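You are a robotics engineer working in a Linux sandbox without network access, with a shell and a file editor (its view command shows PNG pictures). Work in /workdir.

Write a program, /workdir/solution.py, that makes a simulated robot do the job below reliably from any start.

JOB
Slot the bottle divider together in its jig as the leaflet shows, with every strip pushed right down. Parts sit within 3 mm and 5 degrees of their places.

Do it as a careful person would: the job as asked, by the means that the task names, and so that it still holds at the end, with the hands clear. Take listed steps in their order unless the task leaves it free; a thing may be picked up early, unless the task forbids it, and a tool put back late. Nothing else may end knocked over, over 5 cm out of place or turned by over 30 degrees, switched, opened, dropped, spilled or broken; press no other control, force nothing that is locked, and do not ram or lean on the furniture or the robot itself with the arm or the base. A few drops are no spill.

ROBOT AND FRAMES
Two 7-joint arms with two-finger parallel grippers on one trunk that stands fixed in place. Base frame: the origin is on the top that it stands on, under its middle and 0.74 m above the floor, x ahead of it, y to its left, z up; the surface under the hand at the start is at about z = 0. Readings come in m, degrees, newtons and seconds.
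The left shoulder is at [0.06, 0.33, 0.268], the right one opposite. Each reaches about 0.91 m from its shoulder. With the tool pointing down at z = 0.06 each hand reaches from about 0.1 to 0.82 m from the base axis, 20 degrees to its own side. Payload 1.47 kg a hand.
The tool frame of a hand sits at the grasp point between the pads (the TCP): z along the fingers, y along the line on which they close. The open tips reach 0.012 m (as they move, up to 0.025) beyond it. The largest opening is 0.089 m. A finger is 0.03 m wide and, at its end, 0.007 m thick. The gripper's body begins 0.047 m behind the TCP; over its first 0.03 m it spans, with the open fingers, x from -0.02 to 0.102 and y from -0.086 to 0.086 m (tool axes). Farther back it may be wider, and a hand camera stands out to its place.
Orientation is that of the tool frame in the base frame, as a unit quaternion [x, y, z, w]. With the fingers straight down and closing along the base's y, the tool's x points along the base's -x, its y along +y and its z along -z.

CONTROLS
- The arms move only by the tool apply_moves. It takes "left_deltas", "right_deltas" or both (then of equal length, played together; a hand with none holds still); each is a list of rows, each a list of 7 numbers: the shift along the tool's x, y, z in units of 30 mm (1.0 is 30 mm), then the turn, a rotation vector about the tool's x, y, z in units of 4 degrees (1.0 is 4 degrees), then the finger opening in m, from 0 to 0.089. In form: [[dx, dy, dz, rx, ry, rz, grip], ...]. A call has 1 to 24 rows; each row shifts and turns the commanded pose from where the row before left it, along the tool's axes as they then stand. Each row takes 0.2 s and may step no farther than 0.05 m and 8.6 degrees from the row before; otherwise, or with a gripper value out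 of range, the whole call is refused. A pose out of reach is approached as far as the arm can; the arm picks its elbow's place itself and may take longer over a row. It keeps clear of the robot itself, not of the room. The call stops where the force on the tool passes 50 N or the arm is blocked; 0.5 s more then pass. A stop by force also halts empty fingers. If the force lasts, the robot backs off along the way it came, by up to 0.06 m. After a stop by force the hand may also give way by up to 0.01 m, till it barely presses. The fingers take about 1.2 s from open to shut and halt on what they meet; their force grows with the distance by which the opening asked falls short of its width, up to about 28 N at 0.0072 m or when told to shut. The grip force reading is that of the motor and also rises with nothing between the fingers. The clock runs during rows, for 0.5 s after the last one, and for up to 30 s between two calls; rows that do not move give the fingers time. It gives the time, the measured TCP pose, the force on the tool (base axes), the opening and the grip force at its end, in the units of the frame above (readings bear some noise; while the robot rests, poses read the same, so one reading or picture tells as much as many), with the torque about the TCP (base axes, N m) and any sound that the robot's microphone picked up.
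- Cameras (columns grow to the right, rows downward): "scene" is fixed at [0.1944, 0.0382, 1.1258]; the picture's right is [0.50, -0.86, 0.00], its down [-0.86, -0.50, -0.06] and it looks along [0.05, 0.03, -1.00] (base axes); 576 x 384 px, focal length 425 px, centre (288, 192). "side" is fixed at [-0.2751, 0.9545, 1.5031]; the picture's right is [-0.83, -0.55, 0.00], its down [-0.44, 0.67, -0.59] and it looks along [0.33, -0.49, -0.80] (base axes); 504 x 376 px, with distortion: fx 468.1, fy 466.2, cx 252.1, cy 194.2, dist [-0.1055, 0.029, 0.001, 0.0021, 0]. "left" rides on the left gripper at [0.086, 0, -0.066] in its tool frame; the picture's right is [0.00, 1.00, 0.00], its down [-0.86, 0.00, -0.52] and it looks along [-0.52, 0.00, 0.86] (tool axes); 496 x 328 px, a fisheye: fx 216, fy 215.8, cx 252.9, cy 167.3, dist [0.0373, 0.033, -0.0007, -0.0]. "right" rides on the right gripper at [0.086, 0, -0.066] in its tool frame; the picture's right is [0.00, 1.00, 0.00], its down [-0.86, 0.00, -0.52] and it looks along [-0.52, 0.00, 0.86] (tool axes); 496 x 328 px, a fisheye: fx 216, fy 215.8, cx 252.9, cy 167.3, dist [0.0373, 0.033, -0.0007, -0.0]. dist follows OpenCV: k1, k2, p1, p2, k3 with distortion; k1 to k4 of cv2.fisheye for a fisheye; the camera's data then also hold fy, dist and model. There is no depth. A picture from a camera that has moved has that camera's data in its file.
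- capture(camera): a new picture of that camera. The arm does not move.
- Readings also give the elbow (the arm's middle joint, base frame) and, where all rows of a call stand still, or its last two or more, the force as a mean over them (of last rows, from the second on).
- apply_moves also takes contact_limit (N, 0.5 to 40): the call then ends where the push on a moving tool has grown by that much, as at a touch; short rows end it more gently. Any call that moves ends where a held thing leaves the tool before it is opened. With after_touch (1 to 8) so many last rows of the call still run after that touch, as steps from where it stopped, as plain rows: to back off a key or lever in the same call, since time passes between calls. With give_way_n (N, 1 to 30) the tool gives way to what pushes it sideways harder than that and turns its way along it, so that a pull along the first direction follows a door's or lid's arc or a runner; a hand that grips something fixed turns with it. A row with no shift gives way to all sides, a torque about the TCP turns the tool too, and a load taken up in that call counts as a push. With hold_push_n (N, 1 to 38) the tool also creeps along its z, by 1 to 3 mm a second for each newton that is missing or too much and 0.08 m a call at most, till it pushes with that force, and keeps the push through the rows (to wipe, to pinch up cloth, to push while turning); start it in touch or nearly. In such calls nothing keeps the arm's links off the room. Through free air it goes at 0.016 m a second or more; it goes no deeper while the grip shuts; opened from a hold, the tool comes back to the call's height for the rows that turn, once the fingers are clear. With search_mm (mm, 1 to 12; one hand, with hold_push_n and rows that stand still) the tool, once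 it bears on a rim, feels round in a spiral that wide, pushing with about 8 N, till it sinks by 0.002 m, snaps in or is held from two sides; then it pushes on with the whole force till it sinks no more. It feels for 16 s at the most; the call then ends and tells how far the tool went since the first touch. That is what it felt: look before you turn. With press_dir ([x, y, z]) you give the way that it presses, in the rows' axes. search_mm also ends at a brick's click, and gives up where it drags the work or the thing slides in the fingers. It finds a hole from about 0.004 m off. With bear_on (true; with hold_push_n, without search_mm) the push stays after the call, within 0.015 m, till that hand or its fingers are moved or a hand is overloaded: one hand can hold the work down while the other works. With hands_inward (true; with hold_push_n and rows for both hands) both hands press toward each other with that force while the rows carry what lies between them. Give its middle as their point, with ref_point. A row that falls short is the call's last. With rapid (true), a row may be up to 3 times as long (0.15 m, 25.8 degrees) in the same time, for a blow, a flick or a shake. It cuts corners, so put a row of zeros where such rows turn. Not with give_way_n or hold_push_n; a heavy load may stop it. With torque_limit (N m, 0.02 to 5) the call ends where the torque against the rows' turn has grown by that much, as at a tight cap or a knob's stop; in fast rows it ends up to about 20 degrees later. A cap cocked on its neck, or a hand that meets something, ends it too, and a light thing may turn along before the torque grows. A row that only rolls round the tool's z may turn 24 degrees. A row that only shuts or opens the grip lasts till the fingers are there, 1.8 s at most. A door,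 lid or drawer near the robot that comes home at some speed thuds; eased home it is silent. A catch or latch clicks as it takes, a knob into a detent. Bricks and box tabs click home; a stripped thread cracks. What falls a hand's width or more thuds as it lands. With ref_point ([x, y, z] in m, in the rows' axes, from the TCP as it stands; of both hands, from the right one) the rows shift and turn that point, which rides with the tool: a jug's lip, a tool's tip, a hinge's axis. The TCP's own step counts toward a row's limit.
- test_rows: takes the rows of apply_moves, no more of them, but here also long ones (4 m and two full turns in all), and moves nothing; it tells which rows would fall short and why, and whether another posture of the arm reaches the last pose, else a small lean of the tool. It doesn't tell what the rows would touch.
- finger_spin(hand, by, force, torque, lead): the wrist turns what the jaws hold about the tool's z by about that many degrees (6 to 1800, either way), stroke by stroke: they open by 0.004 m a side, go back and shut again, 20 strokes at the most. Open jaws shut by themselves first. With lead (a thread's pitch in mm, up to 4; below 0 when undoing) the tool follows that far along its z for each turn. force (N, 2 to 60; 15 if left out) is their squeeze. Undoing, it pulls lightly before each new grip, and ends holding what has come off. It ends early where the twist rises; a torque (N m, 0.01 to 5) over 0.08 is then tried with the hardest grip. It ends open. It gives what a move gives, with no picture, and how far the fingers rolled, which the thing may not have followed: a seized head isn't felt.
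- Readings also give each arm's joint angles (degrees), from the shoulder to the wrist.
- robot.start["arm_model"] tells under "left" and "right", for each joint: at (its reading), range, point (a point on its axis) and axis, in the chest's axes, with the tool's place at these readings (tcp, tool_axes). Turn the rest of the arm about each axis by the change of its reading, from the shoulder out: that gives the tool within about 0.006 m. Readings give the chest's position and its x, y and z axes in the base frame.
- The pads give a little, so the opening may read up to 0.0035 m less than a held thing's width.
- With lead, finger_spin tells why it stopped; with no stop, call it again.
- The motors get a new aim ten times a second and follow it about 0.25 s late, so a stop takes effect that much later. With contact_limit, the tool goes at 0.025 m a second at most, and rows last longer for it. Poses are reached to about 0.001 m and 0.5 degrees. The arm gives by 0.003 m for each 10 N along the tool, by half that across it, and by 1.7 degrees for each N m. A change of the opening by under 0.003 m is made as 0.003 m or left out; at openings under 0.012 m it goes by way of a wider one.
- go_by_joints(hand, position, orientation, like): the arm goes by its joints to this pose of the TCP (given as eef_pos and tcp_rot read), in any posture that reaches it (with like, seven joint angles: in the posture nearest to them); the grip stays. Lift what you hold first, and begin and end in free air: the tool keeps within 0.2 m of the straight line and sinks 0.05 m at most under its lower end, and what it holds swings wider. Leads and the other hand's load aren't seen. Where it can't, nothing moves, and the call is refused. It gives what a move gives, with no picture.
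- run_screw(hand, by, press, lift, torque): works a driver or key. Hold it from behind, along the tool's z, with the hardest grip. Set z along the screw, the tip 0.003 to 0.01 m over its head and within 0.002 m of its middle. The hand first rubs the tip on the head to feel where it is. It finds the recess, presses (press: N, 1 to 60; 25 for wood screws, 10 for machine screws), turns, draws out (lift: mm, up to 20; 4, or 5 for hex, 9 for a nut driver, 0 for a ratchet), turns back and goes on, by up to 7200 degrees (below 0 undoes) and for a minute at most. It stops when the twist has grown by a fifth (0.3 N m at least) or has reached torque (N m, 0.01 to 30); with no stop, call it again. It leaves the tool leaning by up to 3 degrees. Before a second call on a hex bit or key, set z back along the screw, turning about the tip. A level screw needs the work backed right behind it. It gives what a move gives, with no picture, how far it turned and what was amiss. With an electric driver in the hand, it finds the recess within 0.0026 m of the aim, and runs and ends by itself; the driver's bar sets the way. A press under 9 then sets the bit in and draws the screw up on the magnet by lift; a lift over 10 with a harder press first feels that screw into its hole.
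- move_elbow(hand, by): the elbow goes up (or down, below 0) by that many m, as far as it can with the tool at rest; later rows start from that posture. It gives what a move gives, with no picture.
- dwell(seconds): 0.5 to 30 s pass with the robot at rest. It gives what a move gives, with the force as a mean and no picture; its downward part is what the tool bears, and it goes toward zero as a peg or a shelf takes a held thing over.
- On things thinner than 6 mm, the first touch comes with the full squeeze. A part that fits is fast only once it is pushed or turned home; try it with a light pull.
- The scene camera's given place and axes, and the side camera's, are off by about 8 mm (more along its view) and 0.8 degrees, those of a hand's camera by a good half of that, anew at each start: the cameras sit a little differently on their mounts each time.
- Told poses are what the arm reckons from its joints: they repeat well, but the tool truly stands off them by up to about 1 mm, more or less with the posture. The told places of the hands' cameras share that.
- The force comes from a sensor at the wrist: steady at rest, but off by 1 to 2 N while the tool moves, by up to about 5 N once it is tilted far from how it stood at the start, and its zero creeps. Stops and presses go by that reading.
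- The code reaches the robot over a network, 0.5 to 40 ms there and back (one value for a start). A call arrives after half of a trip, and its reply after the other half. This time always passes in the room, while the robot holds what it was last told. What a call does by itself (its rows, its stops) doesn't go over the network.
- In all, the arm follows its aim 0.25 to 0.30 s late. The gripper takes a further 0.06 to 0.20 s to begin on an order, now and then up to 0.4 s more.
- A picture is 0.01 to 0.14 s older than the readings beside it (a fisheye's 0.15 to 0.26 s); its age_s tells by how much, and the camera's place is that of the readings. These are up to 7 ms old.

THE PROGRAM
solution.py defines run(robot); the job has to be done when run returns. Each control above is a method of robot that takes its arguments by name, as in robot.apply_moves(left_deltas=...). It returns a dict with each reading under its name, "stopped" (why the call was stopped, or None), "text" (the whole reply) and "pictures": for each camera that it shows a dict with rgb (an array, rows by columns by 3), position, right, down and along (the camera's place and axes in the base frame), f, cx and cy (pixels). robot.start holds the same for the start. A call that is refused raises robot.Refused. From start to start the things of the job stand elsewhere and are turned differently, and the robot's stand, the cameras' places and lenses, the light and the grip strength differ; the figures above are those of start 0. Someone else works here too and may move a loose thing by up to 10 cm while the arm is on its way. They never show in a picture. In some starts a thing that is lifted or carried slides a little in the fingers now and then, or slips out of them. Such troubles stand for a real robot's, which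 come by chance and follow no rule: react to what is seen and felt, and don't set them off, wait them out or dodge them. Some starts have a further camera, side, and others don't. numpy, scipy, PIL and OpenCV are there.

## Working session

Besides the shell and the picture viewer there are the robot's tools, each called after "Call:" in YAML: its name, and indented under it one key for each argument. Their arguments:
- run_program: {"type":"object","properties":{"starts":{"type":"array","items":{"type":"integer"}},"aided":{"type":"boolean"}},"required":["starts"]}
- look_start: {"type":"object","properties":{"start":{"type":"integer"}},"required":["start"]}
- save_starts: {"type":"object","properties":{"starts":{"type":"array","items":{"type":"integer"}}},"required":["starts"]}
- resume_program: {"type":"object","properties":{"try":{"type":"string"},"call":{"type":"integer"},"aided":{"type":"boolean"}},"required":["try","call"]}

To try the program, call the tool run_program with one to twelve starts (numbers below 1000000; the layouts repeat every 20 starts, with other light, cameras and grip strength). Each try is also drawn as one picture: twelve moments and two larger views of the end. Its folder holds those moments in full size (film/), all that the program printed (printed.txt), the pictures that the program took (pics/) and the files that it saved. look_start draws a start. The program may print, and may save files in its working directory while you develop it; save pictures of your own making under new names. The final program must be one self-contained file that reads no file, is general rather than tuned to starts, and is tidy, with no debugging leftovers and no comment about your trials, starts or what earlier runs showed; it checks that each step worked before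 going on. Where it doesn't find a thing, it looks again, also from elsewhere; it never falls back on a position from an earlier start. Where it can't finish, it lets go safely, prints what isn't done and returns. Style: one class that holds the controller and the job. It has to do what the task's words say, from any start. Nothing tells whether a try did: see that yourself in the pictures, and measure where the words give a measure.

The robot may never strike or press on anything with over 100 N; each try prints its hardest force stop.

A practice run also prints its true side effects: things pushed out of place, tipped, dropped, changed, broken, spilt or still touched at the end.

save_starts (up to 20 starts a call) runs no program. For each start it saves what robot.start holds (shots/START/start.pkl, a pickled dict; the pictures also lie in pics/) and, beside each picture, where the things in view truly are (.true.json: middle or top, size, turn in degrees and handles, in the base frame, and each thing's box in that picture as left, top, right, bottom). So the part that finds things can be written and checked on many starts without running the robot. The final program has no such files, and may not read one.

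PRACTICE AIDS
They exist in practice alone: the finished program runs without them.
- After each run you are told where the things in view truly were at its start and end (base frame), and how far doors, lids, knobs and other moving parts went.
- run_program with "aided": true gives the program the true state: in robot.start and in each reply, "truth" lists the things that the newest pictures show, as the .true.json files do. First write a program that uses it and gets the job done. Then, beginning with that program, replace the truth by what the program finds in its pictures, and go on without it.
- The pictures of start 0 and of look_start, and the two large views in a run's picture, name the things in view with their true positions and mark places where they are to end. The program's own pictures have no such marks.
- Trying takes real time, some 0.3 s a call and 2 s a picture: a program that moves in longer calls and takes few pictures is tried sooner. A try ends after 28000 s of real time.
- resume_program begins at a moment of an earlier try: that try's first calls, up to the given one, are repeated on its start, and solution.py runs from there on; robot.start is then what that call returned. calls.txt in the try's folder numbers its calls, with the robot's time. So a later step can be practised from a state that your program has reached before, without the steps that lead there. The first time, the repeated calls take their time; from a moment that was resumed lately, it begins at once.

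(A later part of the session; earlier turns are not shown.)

Call:
run_program:
  starts: [125,126,127,128,129,130,131,132,133,134]
  aided: false

```text
start 125: the program ran to its end; ended at 697 s after 396 calls; force stops 0; side effects: none; picture: runs/023_start125/film.png
truly, at the start (base frame, m): long divider strip middle [0.375, 0.359, 0.047], turned 0.0 degrees; long divider strip middle [0.375, 0.322, 0.047], turned 0.0 degrees; long divider strip middle [0.381, 0.285, 0.047], turned 0.0 degrees; long divider strip middle [0.375, 0.248, 0.047], turned 0.0 degrees; long divider strip middle [0.375, 0.211, 0.047], turned 0.0 degrees; short divider strip middle [0.335, -0.267, 0.047], turned 0.0 degrees; short divider strip middle [0.335, -0.303, 0.047], turned 0.0 degrees; short divider strip middle [0.335, -0.339, 0.047], turned 0.0 degrees; short divider strip middle [0.335, -0.375, 0.047], turned 0.0 degrees; short divider strip middle [0.335, -0.411, 0.047], turned 0.0 degrees; short divider strip middle [0.335, -0.447, 0.047], turned 0.0 degrees; short divider strip middle [0.335, -0.483, 0.047], turned 0.0 degrees; leaflet middle [0.592, -0.167, 0.133], turned -89.0 degrees
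truly, at the end (base frame, m): long divider strip middle [0.24, -0.029, 0.047], turned 90.0 degrees; long divider strip middle [0.285, -0.029, 0.047], turned 90.0 degrees; long divider strip middle [0.33, -0.029, 0.047], turned 90.0 degrees; long divider strip middle [0.375, -0.029, 0.047], turned 90.0 degrees; long divider strip middle [0.42, -0.029, 0.047], turned 90.0 degrees; short divider strip middle [0.33, 0.105, 0.047], turned 0.0 degrees; short divider strip middle [0.33, 0.06, 0.047], turned 0.0 degrees; short divider strip middle [0.33, 0.015, 0.047], turned 0.0 degrees; short divider strip middle [0.33, -0.029, 0.047], turned 0.0 degrees; short divider strip middle [0.33, -0.075, 0.047], turned 0.0 degrees; short divider strip middle [0.33, -0.119, 0.047], turned 0.0 degrees; short divider strip middle [0.33, -0.165, 0.047], turned 0.0 degrees; leaflet middle [0.592, -0.167, 0.133], turned -89.0 degrees
Setback with a long strip: stopped in row 12 (left hand): the held thing left the tool.
Setback with a short strip: stopped in row 3 (right hand): the held thing left the tool.
The divider is together, with every strip right down.

start 126: the program ran to its end; ended at 592 s after 318 calls; force stops 0; side effects: none; picture: runs/023_start126/film.png
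truly, at the start (base frame, m): long divider strip middle [0.325, 0.409, 0.047], turned 0.0 degrees; long divider strip middle [0.325, 0.372, 0.047], turned 0.0 degrees; long divider strip middle [0.325, 0.335, 0.047], turned 0.0 degrees; long divider strip middle [0.325, 0.298, 0.047], turned 0.0 degrees; long divider strip middle [0.325, 0.261, 0.047], turned 0.0 degrees; short divider strip middle [0.285, -0.217, 0.047], turned 0.0 degrees; short divider strip middle [0.285, -0.253, 0.047], turned 0.0 degrees; short divider strip middle [0.285, -0.289, 0.047], turned 0.0 degrees; short divider strip middle [0.285, -0.325, 0.047], turned 0.0 degrees; short divider strip middle [0.285, -0.361, 0.047], turned 0.0 degrees; short divider strip middle [0.285, -0.397, 0.047], turned 0.0 degrees; short divider strip middle [0.285, -0.433, 0.047], turned 0.0 degrees; leaflet middle [0.589, -0.103, 0.133], turned -88.0 degrees
truly, at the end (base frame, m): long divider strip middle [0.19, 0.021, 0.047], turned 90.0 degrees; long divider strip middle [0.235, 0.021, 0.047], turned 90.0 degrees; long divider strip middle [0.28, 0.021, 0.047], turned 90.0 degrees; long divider strip middle [0.325, 0.021, 0.047], turned 90.0 degrees; long divider strip middle [0.37, 0.021, 0.047], turned 90.0 degrees; short divider strip middle [0.28, 0.156, 0.047], turned 0.0 degrees; short divider strip middle [0.28, 0.111, 0.047], turned 0.0 degrees; short divider strip middle [0.28, 0.066, 0.047], turned 0.0 degrees; short divider strip middle [0.28, 0.021, 0.047], turned 0.0 degrees; short divider strip middle [0.28, -0.024, 0.047], turned 0.0 degrees; short divider strip middle [0.28, -0.069, 0.047], turned 0.0 degrees; short divider strip middle [0.28, -0.114, 0.047], turned 0.0 degrees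; leaflet middle [0.589, -0.103, 0.133], turned -88.0 degrees
The divider is together, with every strip right down.

start 127: the program ran to its end; ended at 632 s after 352 calls; force stops 0; side effects: none; picture: runs/023_start127/film.png
truly, at the start (base frame, m): long divider strip middle [0.325, 0.309, 0.047], turned 0.0 degrees; long divider strip middle [0.325, 0.272, 0.047], turned 0.0 degrees; long divider strip middle [0.325, 0.235, 0.047], turned 0.0 degrees; long divider strip middle [0.325, 0.198, 0.047], turned 0.0 degrees; long divider strip middle [0.325, 0.161, 0.047], turned 0.0 degrees; short divider strip middle [0.285, -0.317, 0.047], turned 0.0 degrees; short divider strip middle [0.285, -0.353, 0.047], turned 0.0 degrees; short divider strip middle [0.285, -0.389, 0.047], turned 0.0 degrees; short divider strip middle [0.285, -0.425, 0.047], turned 0.0 degrees; short divider strip middle [0.285, -0.461, 0.047], turned 0.0 degrees; short divider strip middle [0.285, -0.497, 0.047], turned 0.0 degrees; short divider strip middle [0.285, -0.533, 0.047], turned 0.0 degrees; leaflet middle [0.542, -0.122, 0.133], turned -90.0 degrees
truly, at the end (base frame, m): long divider strip middle [0.19, -0.079, 0.047], turned 90.0 degrees; long divider strip middle [0.235, -0.079, 0.047], turned 90.0 degrees; long divider strip middle [0.28, -0.079, 0.047], turned 90.0 degrees; long divider strip middle [0.325, -0.079, 0.047], turned 90.0 degrees; long divider strip middle [0.37, -0.079, 0.047], turned 90.0 degrees; short divider strip middle [0.28, 0.055, 0.047], turned 0.0 degrees; short divider strip middle [0.28, 0.01, 0.047], turned 0.0 degrees; short divider strip middle [0.28, -0.034, 0.047], turned 0.0 degrees; short divider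 strip middle [0.28, -0.08, 0.047], turned 0.0 degrees; short divider strip middle [0.28, -0.125, 0.047], turned 0.0 degrees; short divider strip middle [0.28, -0.169, 0.047], turned 0.0 degrees; short divider strip middle [0.28, -0.214, 0.047], turned 0.0 degrees; leaflet middle [0.542, -0.122, 0.133], turned -90.0 degrees
Setback with a short strip: stopped in row 3 (right hand): the held thing left the tool.
The divider is together, with every strip right down.

start 128: the program ran to its end; ended at 908 s after 485 calls; force stops 0; side effects: none; picture: runs/023_start128/film.png
truly, at the start (base frame, m): long divider strip middle [0.375, 0.359, 0.047], turned 0.0 degrees; long divider strip middle [0.375, 0.322, 0.047], turned 0.0 degrees; long divider strip middle [0.375, 0.285, 0.047], turned 0.0 degrees; long divider strip middle [0.375, 0.248, 0.047], turned 0.0 degrees; long divider strip middle [0.375, 0.211, 0.047], turned 0.0 degrees; short divider strip middle [0.335, -0.267, 0.047], turned 0.0 degrees; short divider strip middle [0.335, -0.303, 0.047], turned 0.0 degrees; short divider strip middle [0.335, -0.339, 0.047], turned 0.0 degrees; short divider strip middle [0.335, -0.375, 0.047], turned 0.0 degrees; short divider strip middle [0.335, -0.411, 0.047], turned 0.0 degrees; short divider strip middle [0.335, -0.447, 0.047], turned 0.0 degrees; short divider strip middle [0.335, -0.483, 0.047], turned 0.0 degrees; leaflet middle [0.636, -0.165, 0.133], turned -92.0 degrees
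truly, at the end (base frame, m): long divider strip middle [0.24, -0.029, 0.047], turned 90.0 degrees; long divider strip middle [0.285, -0.029, 0.047], turned 90.0 degrees; long divider strip middle [0.33, -0.029, 0.047], turned 90.0 degrees; long divider strip middle [0.375, -0.029, 0.047], turned 90.0 degrees; long divider strip middle [0.42, -0.029, 0.047], turned 90.0 degrees; short divider strip middle [0.33, 0.106, 0.047], turned 0.0 degrees; short divider strip middle [0.33, 0.061, 0.047], turned 0.0 degrees; short divider strip middle [0.33, 0.016, 0.047], turned 0.0 degrees; short divider strip middle [0.33, -0.029, 0.047], turned 0.0 degrees; short divider strip middle [0.33, -0.074, 0.047], turned 0.0 degrees; short divider strip middle [0.33, -0.119, 0.047], turned 0.0 degrees; short divider strip middle [0.33, -0.164, 0.047], turned 0.0 degrees; leaflet middle [0.636, -0.165, 0.133], turned -92.0 degrees
Setback with a long strip: stopped in row 3 (left hand): the held thing left the tool.
Setback with a long strip: stopped in row 10 (left hand): the held thing left the tool.
Setback with a short strip: stopped in row 3 (right hand): the held thing left the tool.
Setback with a short strip: stopped in row 3 (right hand): the held thing left the tool.
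The divider is together, with every strip right down.

start 129: the program ran to its end; ended at 598 s after 326 calls; force stops 0; side effects: none; picture: runs/023_start129/film.png
truly, at the start (base frame, m): long divider strip middle [0.375, 0.359, 0.047], turned 0.0 degrees; long divider strip middle [0.375, 0.322, 0.047], turned 0.0 degrees; long divider strip middle [0.375, 0.285, 0.047], turned 0.0 degrees; long divider strip middle [0.375, 0.248, 0.047], turned 0.0 degrees; long divider strip middle [0.375, 0.211, 0.047], turned 0.0 degrees; short divider strip middle [0.335, -0.267, 0.047], turned 0.0 degrees; short divider strip middle [0.335, -0.303, 0.047], turned 0.0 degrees; short divider strip middle [0.335, -0.339, 0.047], turned 0.0 degrees; short divider strip middle [0.335, -0.375, 0.047], turned 0.0 degrees; short divider strip middle [0.335, -0.411, 0.047], turned 0.0 degrees; short divider strip middle [0.335, -0.447, 0.047], turned 0.0 degrees; short divider strip middle [0.335, -0.483, 0.047], turned 0.0 degrees; leaflet middle [0.61, -0.122, 0.133], turned -84.0 degrees
truly, at the end (base frame, m): long divider strip middle [0.24, -0.03, 0.047], turned 90.0 degrees; long divider strip middle [0.285, -0.03, 0.047], turned 90.0 degrees; long divider strip middle [0.33, -0.03, 0.047], turned 90.0 degrees; long divider strip middle [0.375, -0.03, 0.047], turned 90.0 degrees; long divider strip middle [0.42, -0.03, 0.047], turned 90.0 degrees; short divider strip middle [0.33, 0.105, 0.047], turned 0.0 degrees; short divider strip middle [0.33, 0.06, 0.047], turned 0.0 degrees; short divider strip middle [0.33, 0.015, 0.047], turned 0.0 degrees; short divider strip middle [0.33, -0.03, 0.047], turned 0.0 degrees; short divider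 strip middle [0.33, -0.075, 0.047], turned 0.0 degrees; short divider strip middle [0.33, -0.12, 0.047], turned 0.0 degrees; short divider strip middle [0.33, -0.165, 0.047], turned 0.0 degrees; leaflet middle [0.61, -0.122, 0.133], turned -84.0 degrees
The divider is together, with every strip right down.

start 130: the program ran to its end; ended at 647 s after 361 calls; force stops 0; side effects: none; picture: runs/023_start130/film.png
truly, at the start (base frame, m): long divider strip middle [0.375, 0.359, 0.047], turned 0.0 degrees; long divider strip middle [0.375, 0.322, 0.047], turned 0.0 degrees; long divider strip middle [0.375, 0.285, 0.047], turned 0.0 degrees; long divider strip middle [0.375, 0.248, 0.047], turned 0.0 degrees; long divider strip middle [0.375, 0.211, 0.047], turned 0.0 degrees; short divider strip middle [0.335, -0.267, 0.047], turned 0.0 degrees; short divider strip middle [0.335, -0.303, 0.047], turned 0.0 degrees; short divider strip middle [0.335, -0.339, 0.047], turned 0.0 degrees; short divider strip middle [0.335, -0.375, 0.047], turned 0.0 degrees; short divider strip middle [0.335, -0.411, 0.047], turned 0.0 degrees; short divider strip middle [0.335, -0.447, 0.047], turned 0.0 degrees; short divider strip middle [0.335, -0.483, 0.047], turned 0.0 degrees; leaflet middle [0.633, -0.047, 0.133], turned -82.0 degrees
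truly, at the end (base frame, m): long divider strip middle [0.24, -0.029, 0.047], turned 90.0 degrees; long divider strip middle [0.285, -0.029, 0.047], turned 90.0 degrees; long divider strip middle [0.33, -0.029, 0.047], turned 90.0 degrees; long divider strip middle [0.375, -0.029, 0.047], turned 90.0 degrees; long divider strip middle [0.42, -0.029, 0.047], turned 90.0 degrees; short divider strip middle [0.33, 0.106, 0.047], turned 0.0 degrees; short divider strip middle [0.33, 0.061, 0.047], turned 0.0 degrees; short divider strip middle [0.33, 0.016, 0.047], turned 0.0 degrees; short divider strip middle [0.33, -0.029, 0.047], turned 0.0 degrees; short divider strip middle [0.33, -0.074, 0.047], turned 0.0 degrees; short divider strip middle [0.331, -0.119, 0.047], turned 0.0 degrees; short divider strip middle [0.33, -0.164, 0.047], turned 0.0 degrees
Setback with a short strip: stopped in row 3 (right hand): the held thing left the tool.
The divider is together, with every strip right down.

start 131: the program ran to its end; ended at 807 s after 436 calls; force stops 0; side effects: none; picture: runs/023_start131/film.png
truly, at the start (base frame, m): long divider strip middle [0.38, 0.309, 0.047], turned 0.0 degrees; long divider strip middle [0.375, 0.272, 0.047], turned 0.0 degrees; long divider strip middle [0.375, 0.235, 0.047], turned 0.0 degrees; long divider strip middle [0.375, 0.198, 0.047], turned 0.0 degrees; long divider strip middle [0.375, 0.161, 0.047], turned 0.0 degrees; short divider strip middle [0.335, -0.317, 0.047], turned 0.0 degrees; short divider strip middle [0.335, -0.353, 0.047], turned 0.0 degrees; short divider strip middle [0.335, -0.389, 0.047], turned 0.0 degrees; short divider strip middle [0.335, -0.425, 0.047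], turned 0.0 degrees; short divider strip middle [0.335, -0.461, 0.047], turned 0.0 degrees; short divider strip middle [0.335, -0.497, 0.047], turned 0.0 degrees; short divider strip middle [0.335, -0.533, 0.047], turned 0.0 degrees; leaflet middle [0.604, -0.21, 0.133], turned -91.0 degrees
truly, at the end (base frame, m): long divider strip middle [0.24, -0.08, 0.047], turned 90.0 degrees; long divider strip middle [0.285, -0.08, 0.047], turned -90.0 degrees; long divider strip middle [0.33, -0.08, 0.047], turned 90.0 degrees; long divider strip middle [0.375, -0.08, 0.047], turned 90.0 degrees; long divider strip middle [0.42, -0.08, 0.047], turned 90.0 degrees; short divider strip middle [0.33, 0.054, 0.047], turned 0.0 degrees; short divider strip middle [0.33, 0.01, 0.047], turned 0.0 degrees; short divider strip middle [0.33, -0.036, 0.047], turned 0.0 degrees; short divider strip middle [0.33, -0.081, 0.047], turned 0.0 degrees; short divider strip middle [0.33, -0.126, 0.047], turned 0.0 degrees; short divider strip middle [0.331, -0.171, 0.047], turned 0.0 degrees; short divider strip middle [0.331, -0.215, 0.047], turned 0.0 degrees; leaflet middle [0.604, -0.21, 0.133], turned -91.0 degrees
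Setback with a long strip: stopped in row 4 (left hand): the held thing left the tool.
Setback with a short strip: stopped in row 6 (right hand): the held thing left the tool.
The divider is together, with every strip right down.

start 132: the program ran to its end; ended at 577 s after 315 calls; force stops 0; side effects: none; picture: runs/023_start132/film.png
truly, at the start (base frame, m): long divider strip middle [0.325, 0.359, 0.047], turned 0.0 degrees; long divider strip middle [0.325, 0.322, 0.047], turned 0.0 degrees; long divider strip middle [0.325, 0.285, 0.047], turned 0.0 degrees; long divider strip middle [0.325, 0.248, 0.047], turned 0.0 degrees; long divider strip middle [0.325, 0.211, 0.047], turned 0.0 degrees; short divider strip middle [0.285, -0.267, 0.047], turned 0.0 degrees; short divider strip middle [0.285, -0.303, 0.047], turned 0.0 degrees; short divider strip middle [0.285, -0.339, 0.047], turned 0.0 degrees; short divider strip middle [0.285, -0.375, 0.047], turned 0.0 degrees; short divider strip middle [0.285, -0.411, 0.047], turned 0.0 degrees; short divider strip middle [0.285, -0.447, 0.047], turned 0.0 degrees; short divider strip middle [0.285, -0.483, 0.047], turned 0.0 degrees; leaflet middle [0.561, -0.09, 0.133], turned -83.0 degrees
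truly, at the end (base frame, m): long divider strip middle [0.19, -0.03, 0.047], turned 90.0 degrees; long divider strip middle [0.235, -0.03, 0.047], turned 90.0 degrees; long divider strip middle [0.28, -0.03, 0.047], turned 90.0 degrees; long divider strip middle [0.325, -0.03, 0.047], turned 90.0 degrees; long divider strip middle [0.37, -0.03, 0.047], turned 90.0 degrees; short divider strip middle [0.28, 0.106, 0.047], turned 0.0 degrees; short divider strip middle [0.28, 0.06, 0.047], turned 0.0 degrees; short divider strip middle [0.28, 0.016, 0.047], turned 0.0 degrees; short divider strip middle [0.281, -0.03, 0.047], turned 0.0 degrees; short divider strip middle [0.28, -0.075, 0.047], turned 0.0 degrees; short divider strip middle [0.28, -0.12, 0.047], turned 0.0 degrees; short divider strip middle [0.279, -0.164, 0.047], turned 0.0 degrees; leaflet middle [0.561, -0.09, 0.133], turned -83.0 degrees
The divider is together, with every strip right down.

start 133: the program ran to its end; ended at 662 s after 363 calls; force stops 0; side effects: none; picture: runs/023_start133/film.png
truly, at the start (base frame, m): long divider strip middle [0.375, 0.359, 0.047], turned 0.0 degrees; long divider strip middle [0.375, 0.322, 0.047], turned 0.0 degrees; long divider strip middle [0.375, 0.285, 0.047], turned 0.0 degrees; long divider strip middle [0.375, 0.248, 0.047], turned 0.0 degrees; long divider strip middle [0.375, 0.211, 0.047], turned 0.0 degrees; short divider strip middle [0.335, -0.267, 0.047], turned 0.0 degrees; short divider strip middle [0.335, -0.303, 0.047], turned 0.0 degrees; short divider strip middle [0.335, -0.339, 0.047], turned 0.0 degrees; short divider strip middle [0.335, -0.375, 0.047], turned 0.0 degrees; short divider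 strip middle [0.335, -0.411, 0.047], turned 0.0 degrees; short divider strip middle [0.335, -0.447, 0.047], turned 0.0 degrees; short divider strip middle [0.335, -0.483, 0.047], turned 0.0 degrees; leaflet middle [0.624, -0.039, 0.133], turned -89.0 degrees
truly, at the end (base frame, m): long divider strip middle [0.24, -0.029, 0.047], turned 90.0 degrees; long divider strip middle [0.285, -0.029, 0.047], turned 90.0 degrees; long divider strip middle [0.33, -0.029, 0.047], turned 90.0 degrees; long divider strip middle [0.375, -0.029, 0.047], turned 90.0 degrees; long divider strip middle [0.42, -0.029, 0.047], turned 90.0 degrees; short divider strip middle [0.33, 0.106, 0.047], turned 0.0 degrees; short divider strip middle [0.33, 0.061, 0.047], turned 0.0 degrees; short divider strip middle [0.33, 0.016, 0.047], turned 0.0 degrees; short divider strip middle [0.33, -0.029, 0.047], turned 0.0 degrees; short divider strip middle [0.33, -0.074, 0.047], turned 0.0 degrees; short divider strip middle [0.33, -0.12, 0.047], turned 0.0 degrees; short divider strip middle [0.33, -0.164, 0.047], turned 0.0 degrees
Setback with a long strip: stopped in row 3 (left hand): the held thing left the tool.
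The divider is together, with every strip right down.

start 134: the program ran to its end; ended at 570 s after 318 calls; force stops 0; side effects: none; picture: runs/023_start134/film.png
truly, at the start (base frame, m): long divider strip middle [0.375, 0.359, 0.047], turned 0.0 degrees; long divider strip middle [0.375, 0.322, 0.047], turned 0.0 degrees; long divider strip middle [0.375, 0.285, 0.047], turned 0.0 degrees; long divider strip middle [0.375, 0.248, 0.047], turned 0.0 degrees; long divider strip middle [0.375, 0.211, 0.047], turned 0.0 degrees; short divider strip middle [0.335, -0.267, 0.047], turned 0.0 degrees; short divider strip middle [0.335, -0.303, 0.047], turned 0.0 degrees; short divider strip middle [0.335, -0.339, 0.047], turned 0.0 degrees; short divider strip middle [0.335, -0.375, 0.047], turned 0.0 degrees; short divider strip middle [0.335, -0.411, 0.047], turned 0.0 degrees; short divider strip middle [0.335, -0.447, 0.047], turned 0.0 degrees; short divider strip middle [0.335, -0.483, 0.047], turned 0.0 degrees; leaflet middle [0.615, -0.075, 0.133], turned -83.0 degrees
truly, at the end (base frame, m): long divider strip middle [0.24, -0.029, 0.047], turned 90.0 degrees; long divider strip middle [0.285, -0.029, 0.047], turned 90.0 degrees; long divider strip middle [0.33, -0.029, 0.047], turned 90.0 degrees; long divider strip middle [0.375, -0.029, 0.047], turned 90.0 degrees; long divider strip middle [0.42, -0.029, 0.047], turned 90.0 degrees; short divider strip middle [0.33, 0.105, 0.047], turned 0.0 degrees; short divider strip middle [0.33, 0.06, 0.047], turned 0.0 degrees; short divider strip middle [0.33, 0.015, 0.047], turned 0.0 degrees; short divider strip middle [0.33, -0.03, 0.047], turned 0.0 degrees; short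 divider strip middle [0.33, -0.075, 0.047], turned 0.0 degrees; short divider strip middle [0.33, -0.12, 0.047], turned 0.0 degrees; short divider strip middle [0.33, -0.165, 0.047], turned 0.0 degrees
The divider is together, with every strip right down.
```

View /workdir/runs/023_start131/film.png

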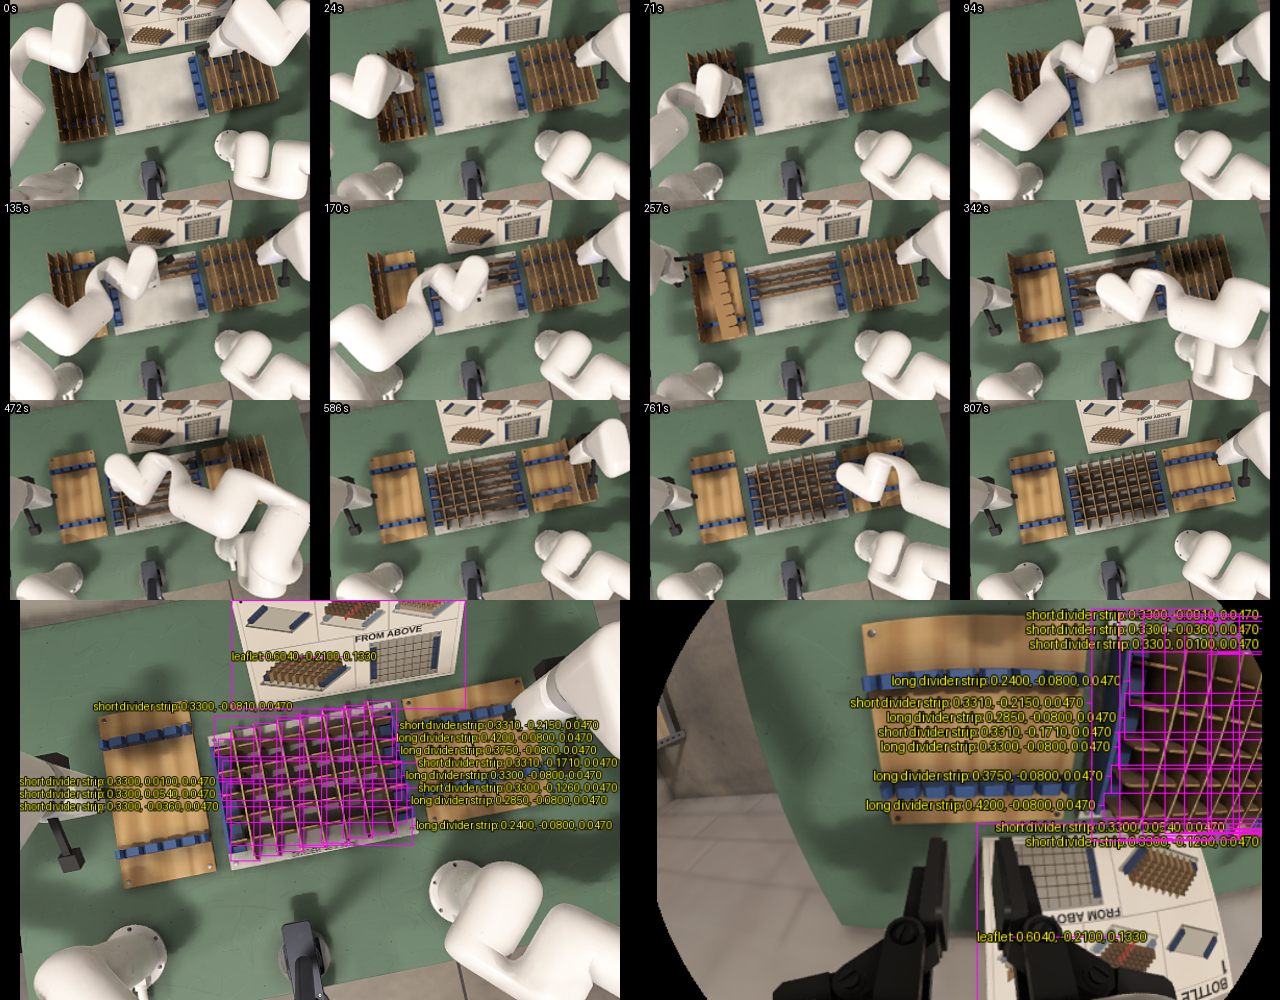

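View /workdir/runs/023_start130/film.png

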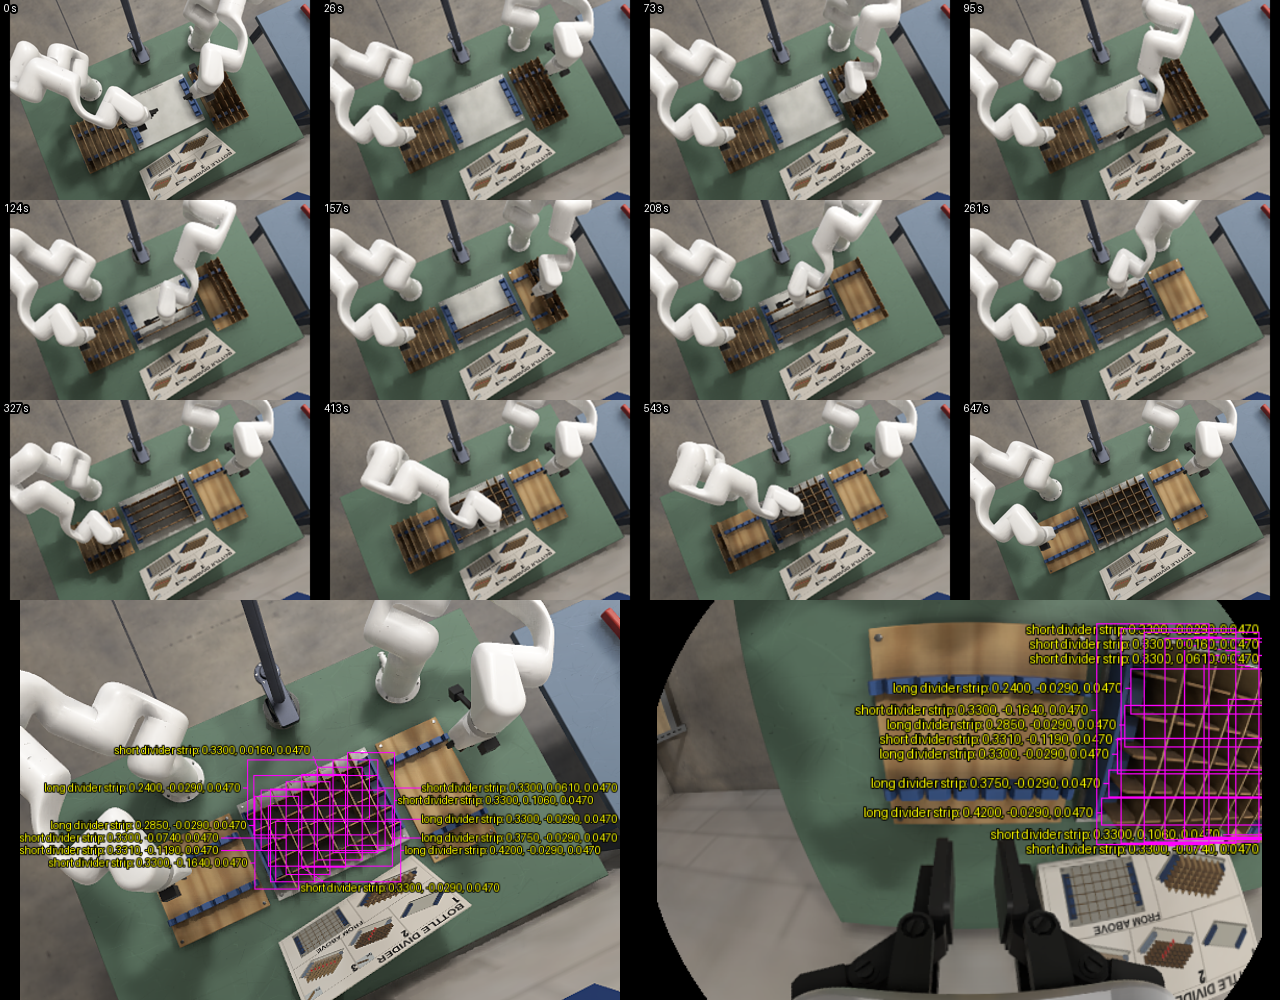

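View /workdir/runs/023_start133/film.png

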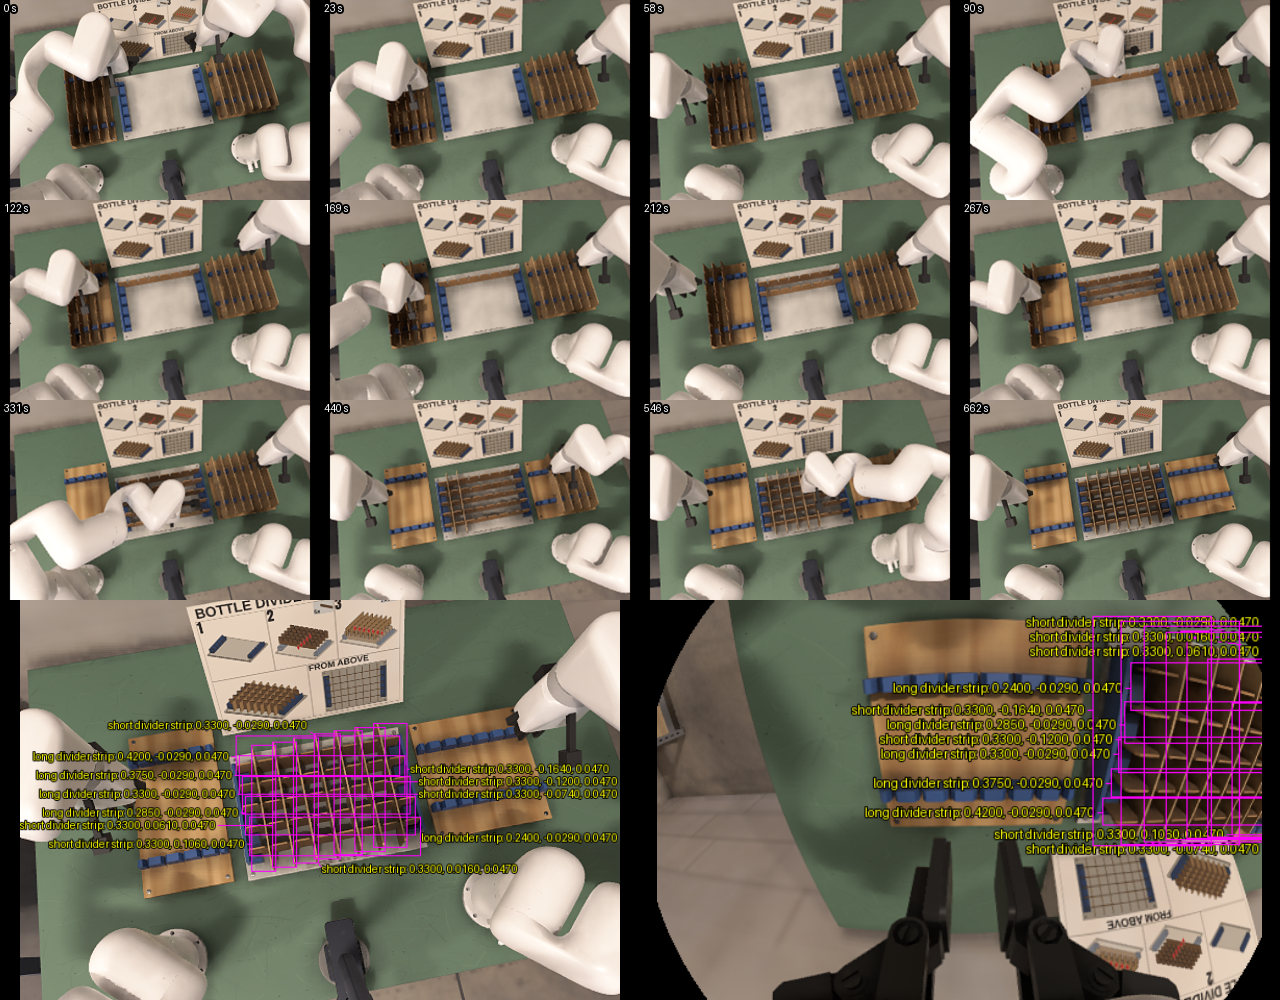

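```bash
cd /workdir && md5sum solution.py && grep -c Setback runs/023_*/printed.txt runs/021_*/printed.txt; ls runs/023_start131; head -c 1500 runs/023_start131/calls.txt; echo; grep -n -i "left the tool\|thud\|sound" runs/023_*/calls.txt | cut -c1-260 | head -40
```

```text
d9ef6b181e8ddd1fb0c21d38f1b0a789  solution.py
runs/023_start125/printed.txt:2
runs/023_start126/printed.txt:0
runs/023_start127/printed.txt:1
runs/023_start128/printed.txt:4
runs/023_start129/printed.txt:0
runs/023_start130/printed.txt:1
runs/023_start131/printed.txt:2
runs/023_start132/printed.txt:0
runs/023_start133/printed.txt:1
runs/023_start134/printed.txt:0
runs/021_start110/printed.txt:1
runs/021_start111/printed.txt:2
runs/021_start112/printed.txt:1
runs/021_start113/printed.txt:0
runs/021_start114/printed.txt:0
runs/021_start115/printed.txt:0
runs/021_start116/printed.txt:0
runs/021_start117/printed.txt:0
runs/021_start118/printed.txt:0
runs/021_start119/printed.txt:0
runs/021_start120/printed.txt:1
runs/021_start124/printed.txt:0
calls.txt
film
film.png
pics
printed.txt
solution.py
1 1.2 s apply_moves
2 2.9 s go_by_joints
3 4.2 s apply_moves
4 5.2 s go_by_joints
5 10.2 s apply_moves
6 12.7 s apply_moves
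7 12.7 s capture
8 16.1 s apply_moves
9 16.1 s capture
10 17.8 s apply_moves
11 17.8 s capture
12 21.2 s apply_moves
13 21.2 s capture
14 23.7 s apply_moves
15 23.7 s capture
16 25.4 s apply_moves
17 25.4 s capture
18 26.2 s apply_moves
19 28.7 s apply_moves
20 28.7 s capture
21 32.1 s apply_moves
22 32.1 s capture
23 33.8 s apply_moves
24 33.8 s capture
25 37.1 s apply_moves
26 37.1 s capture
27 39.7 s apply_moves
28 39.7 s capture
29 41.5 s apply_moves
30 41.5 s capture
31 57.6 s apply_moves
32 58.8 s apply_moves
33 59.7 s go_by_joints
34 63.0 s apply_moves
35 63.0 s capture
36 66.7 s apply_moves
37 68.0 s apply_moves
38 71.3 s apply_moves
39 73.1 s apply_moves
40 74.2 s apply_moves
41 77.2 s apply_moves
42 77.9 s apply_moves
43 78.6 s apply_moves
44 79.4 s apply_moves
45 82.1 s apply_moves
46 83.2 s apply_moves
47 84.3 s apply_moves
48 86.2 s apply_moves
49 87.3 s apply_moves
50 88.4 s apply_moves
51 90.2 s apply_moves
52 93.2 s apply_moves
53 94.1 s apply_moves
54 97.9 s apply_moves
55 97.9 s capture
56 99.7 s apply_moves
57 101.8 s go_by_joints
58 105.1 s apply_moves
59 105.1 s capture
60 108.7 s apply_moves
61 110.0 s apply_moves
62 113.3 s apply_moves
63 115.1 s apply_moves
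64 116.2 s apply_moves
65 119.2 s apply_moves
66 119.9 s apply_moves
67 120.6 s apply_moves
68 121.5 s apply_moves
69 123.5 s apply_moves
70 125.2 s apply_moves
71 126.2 s appl
```

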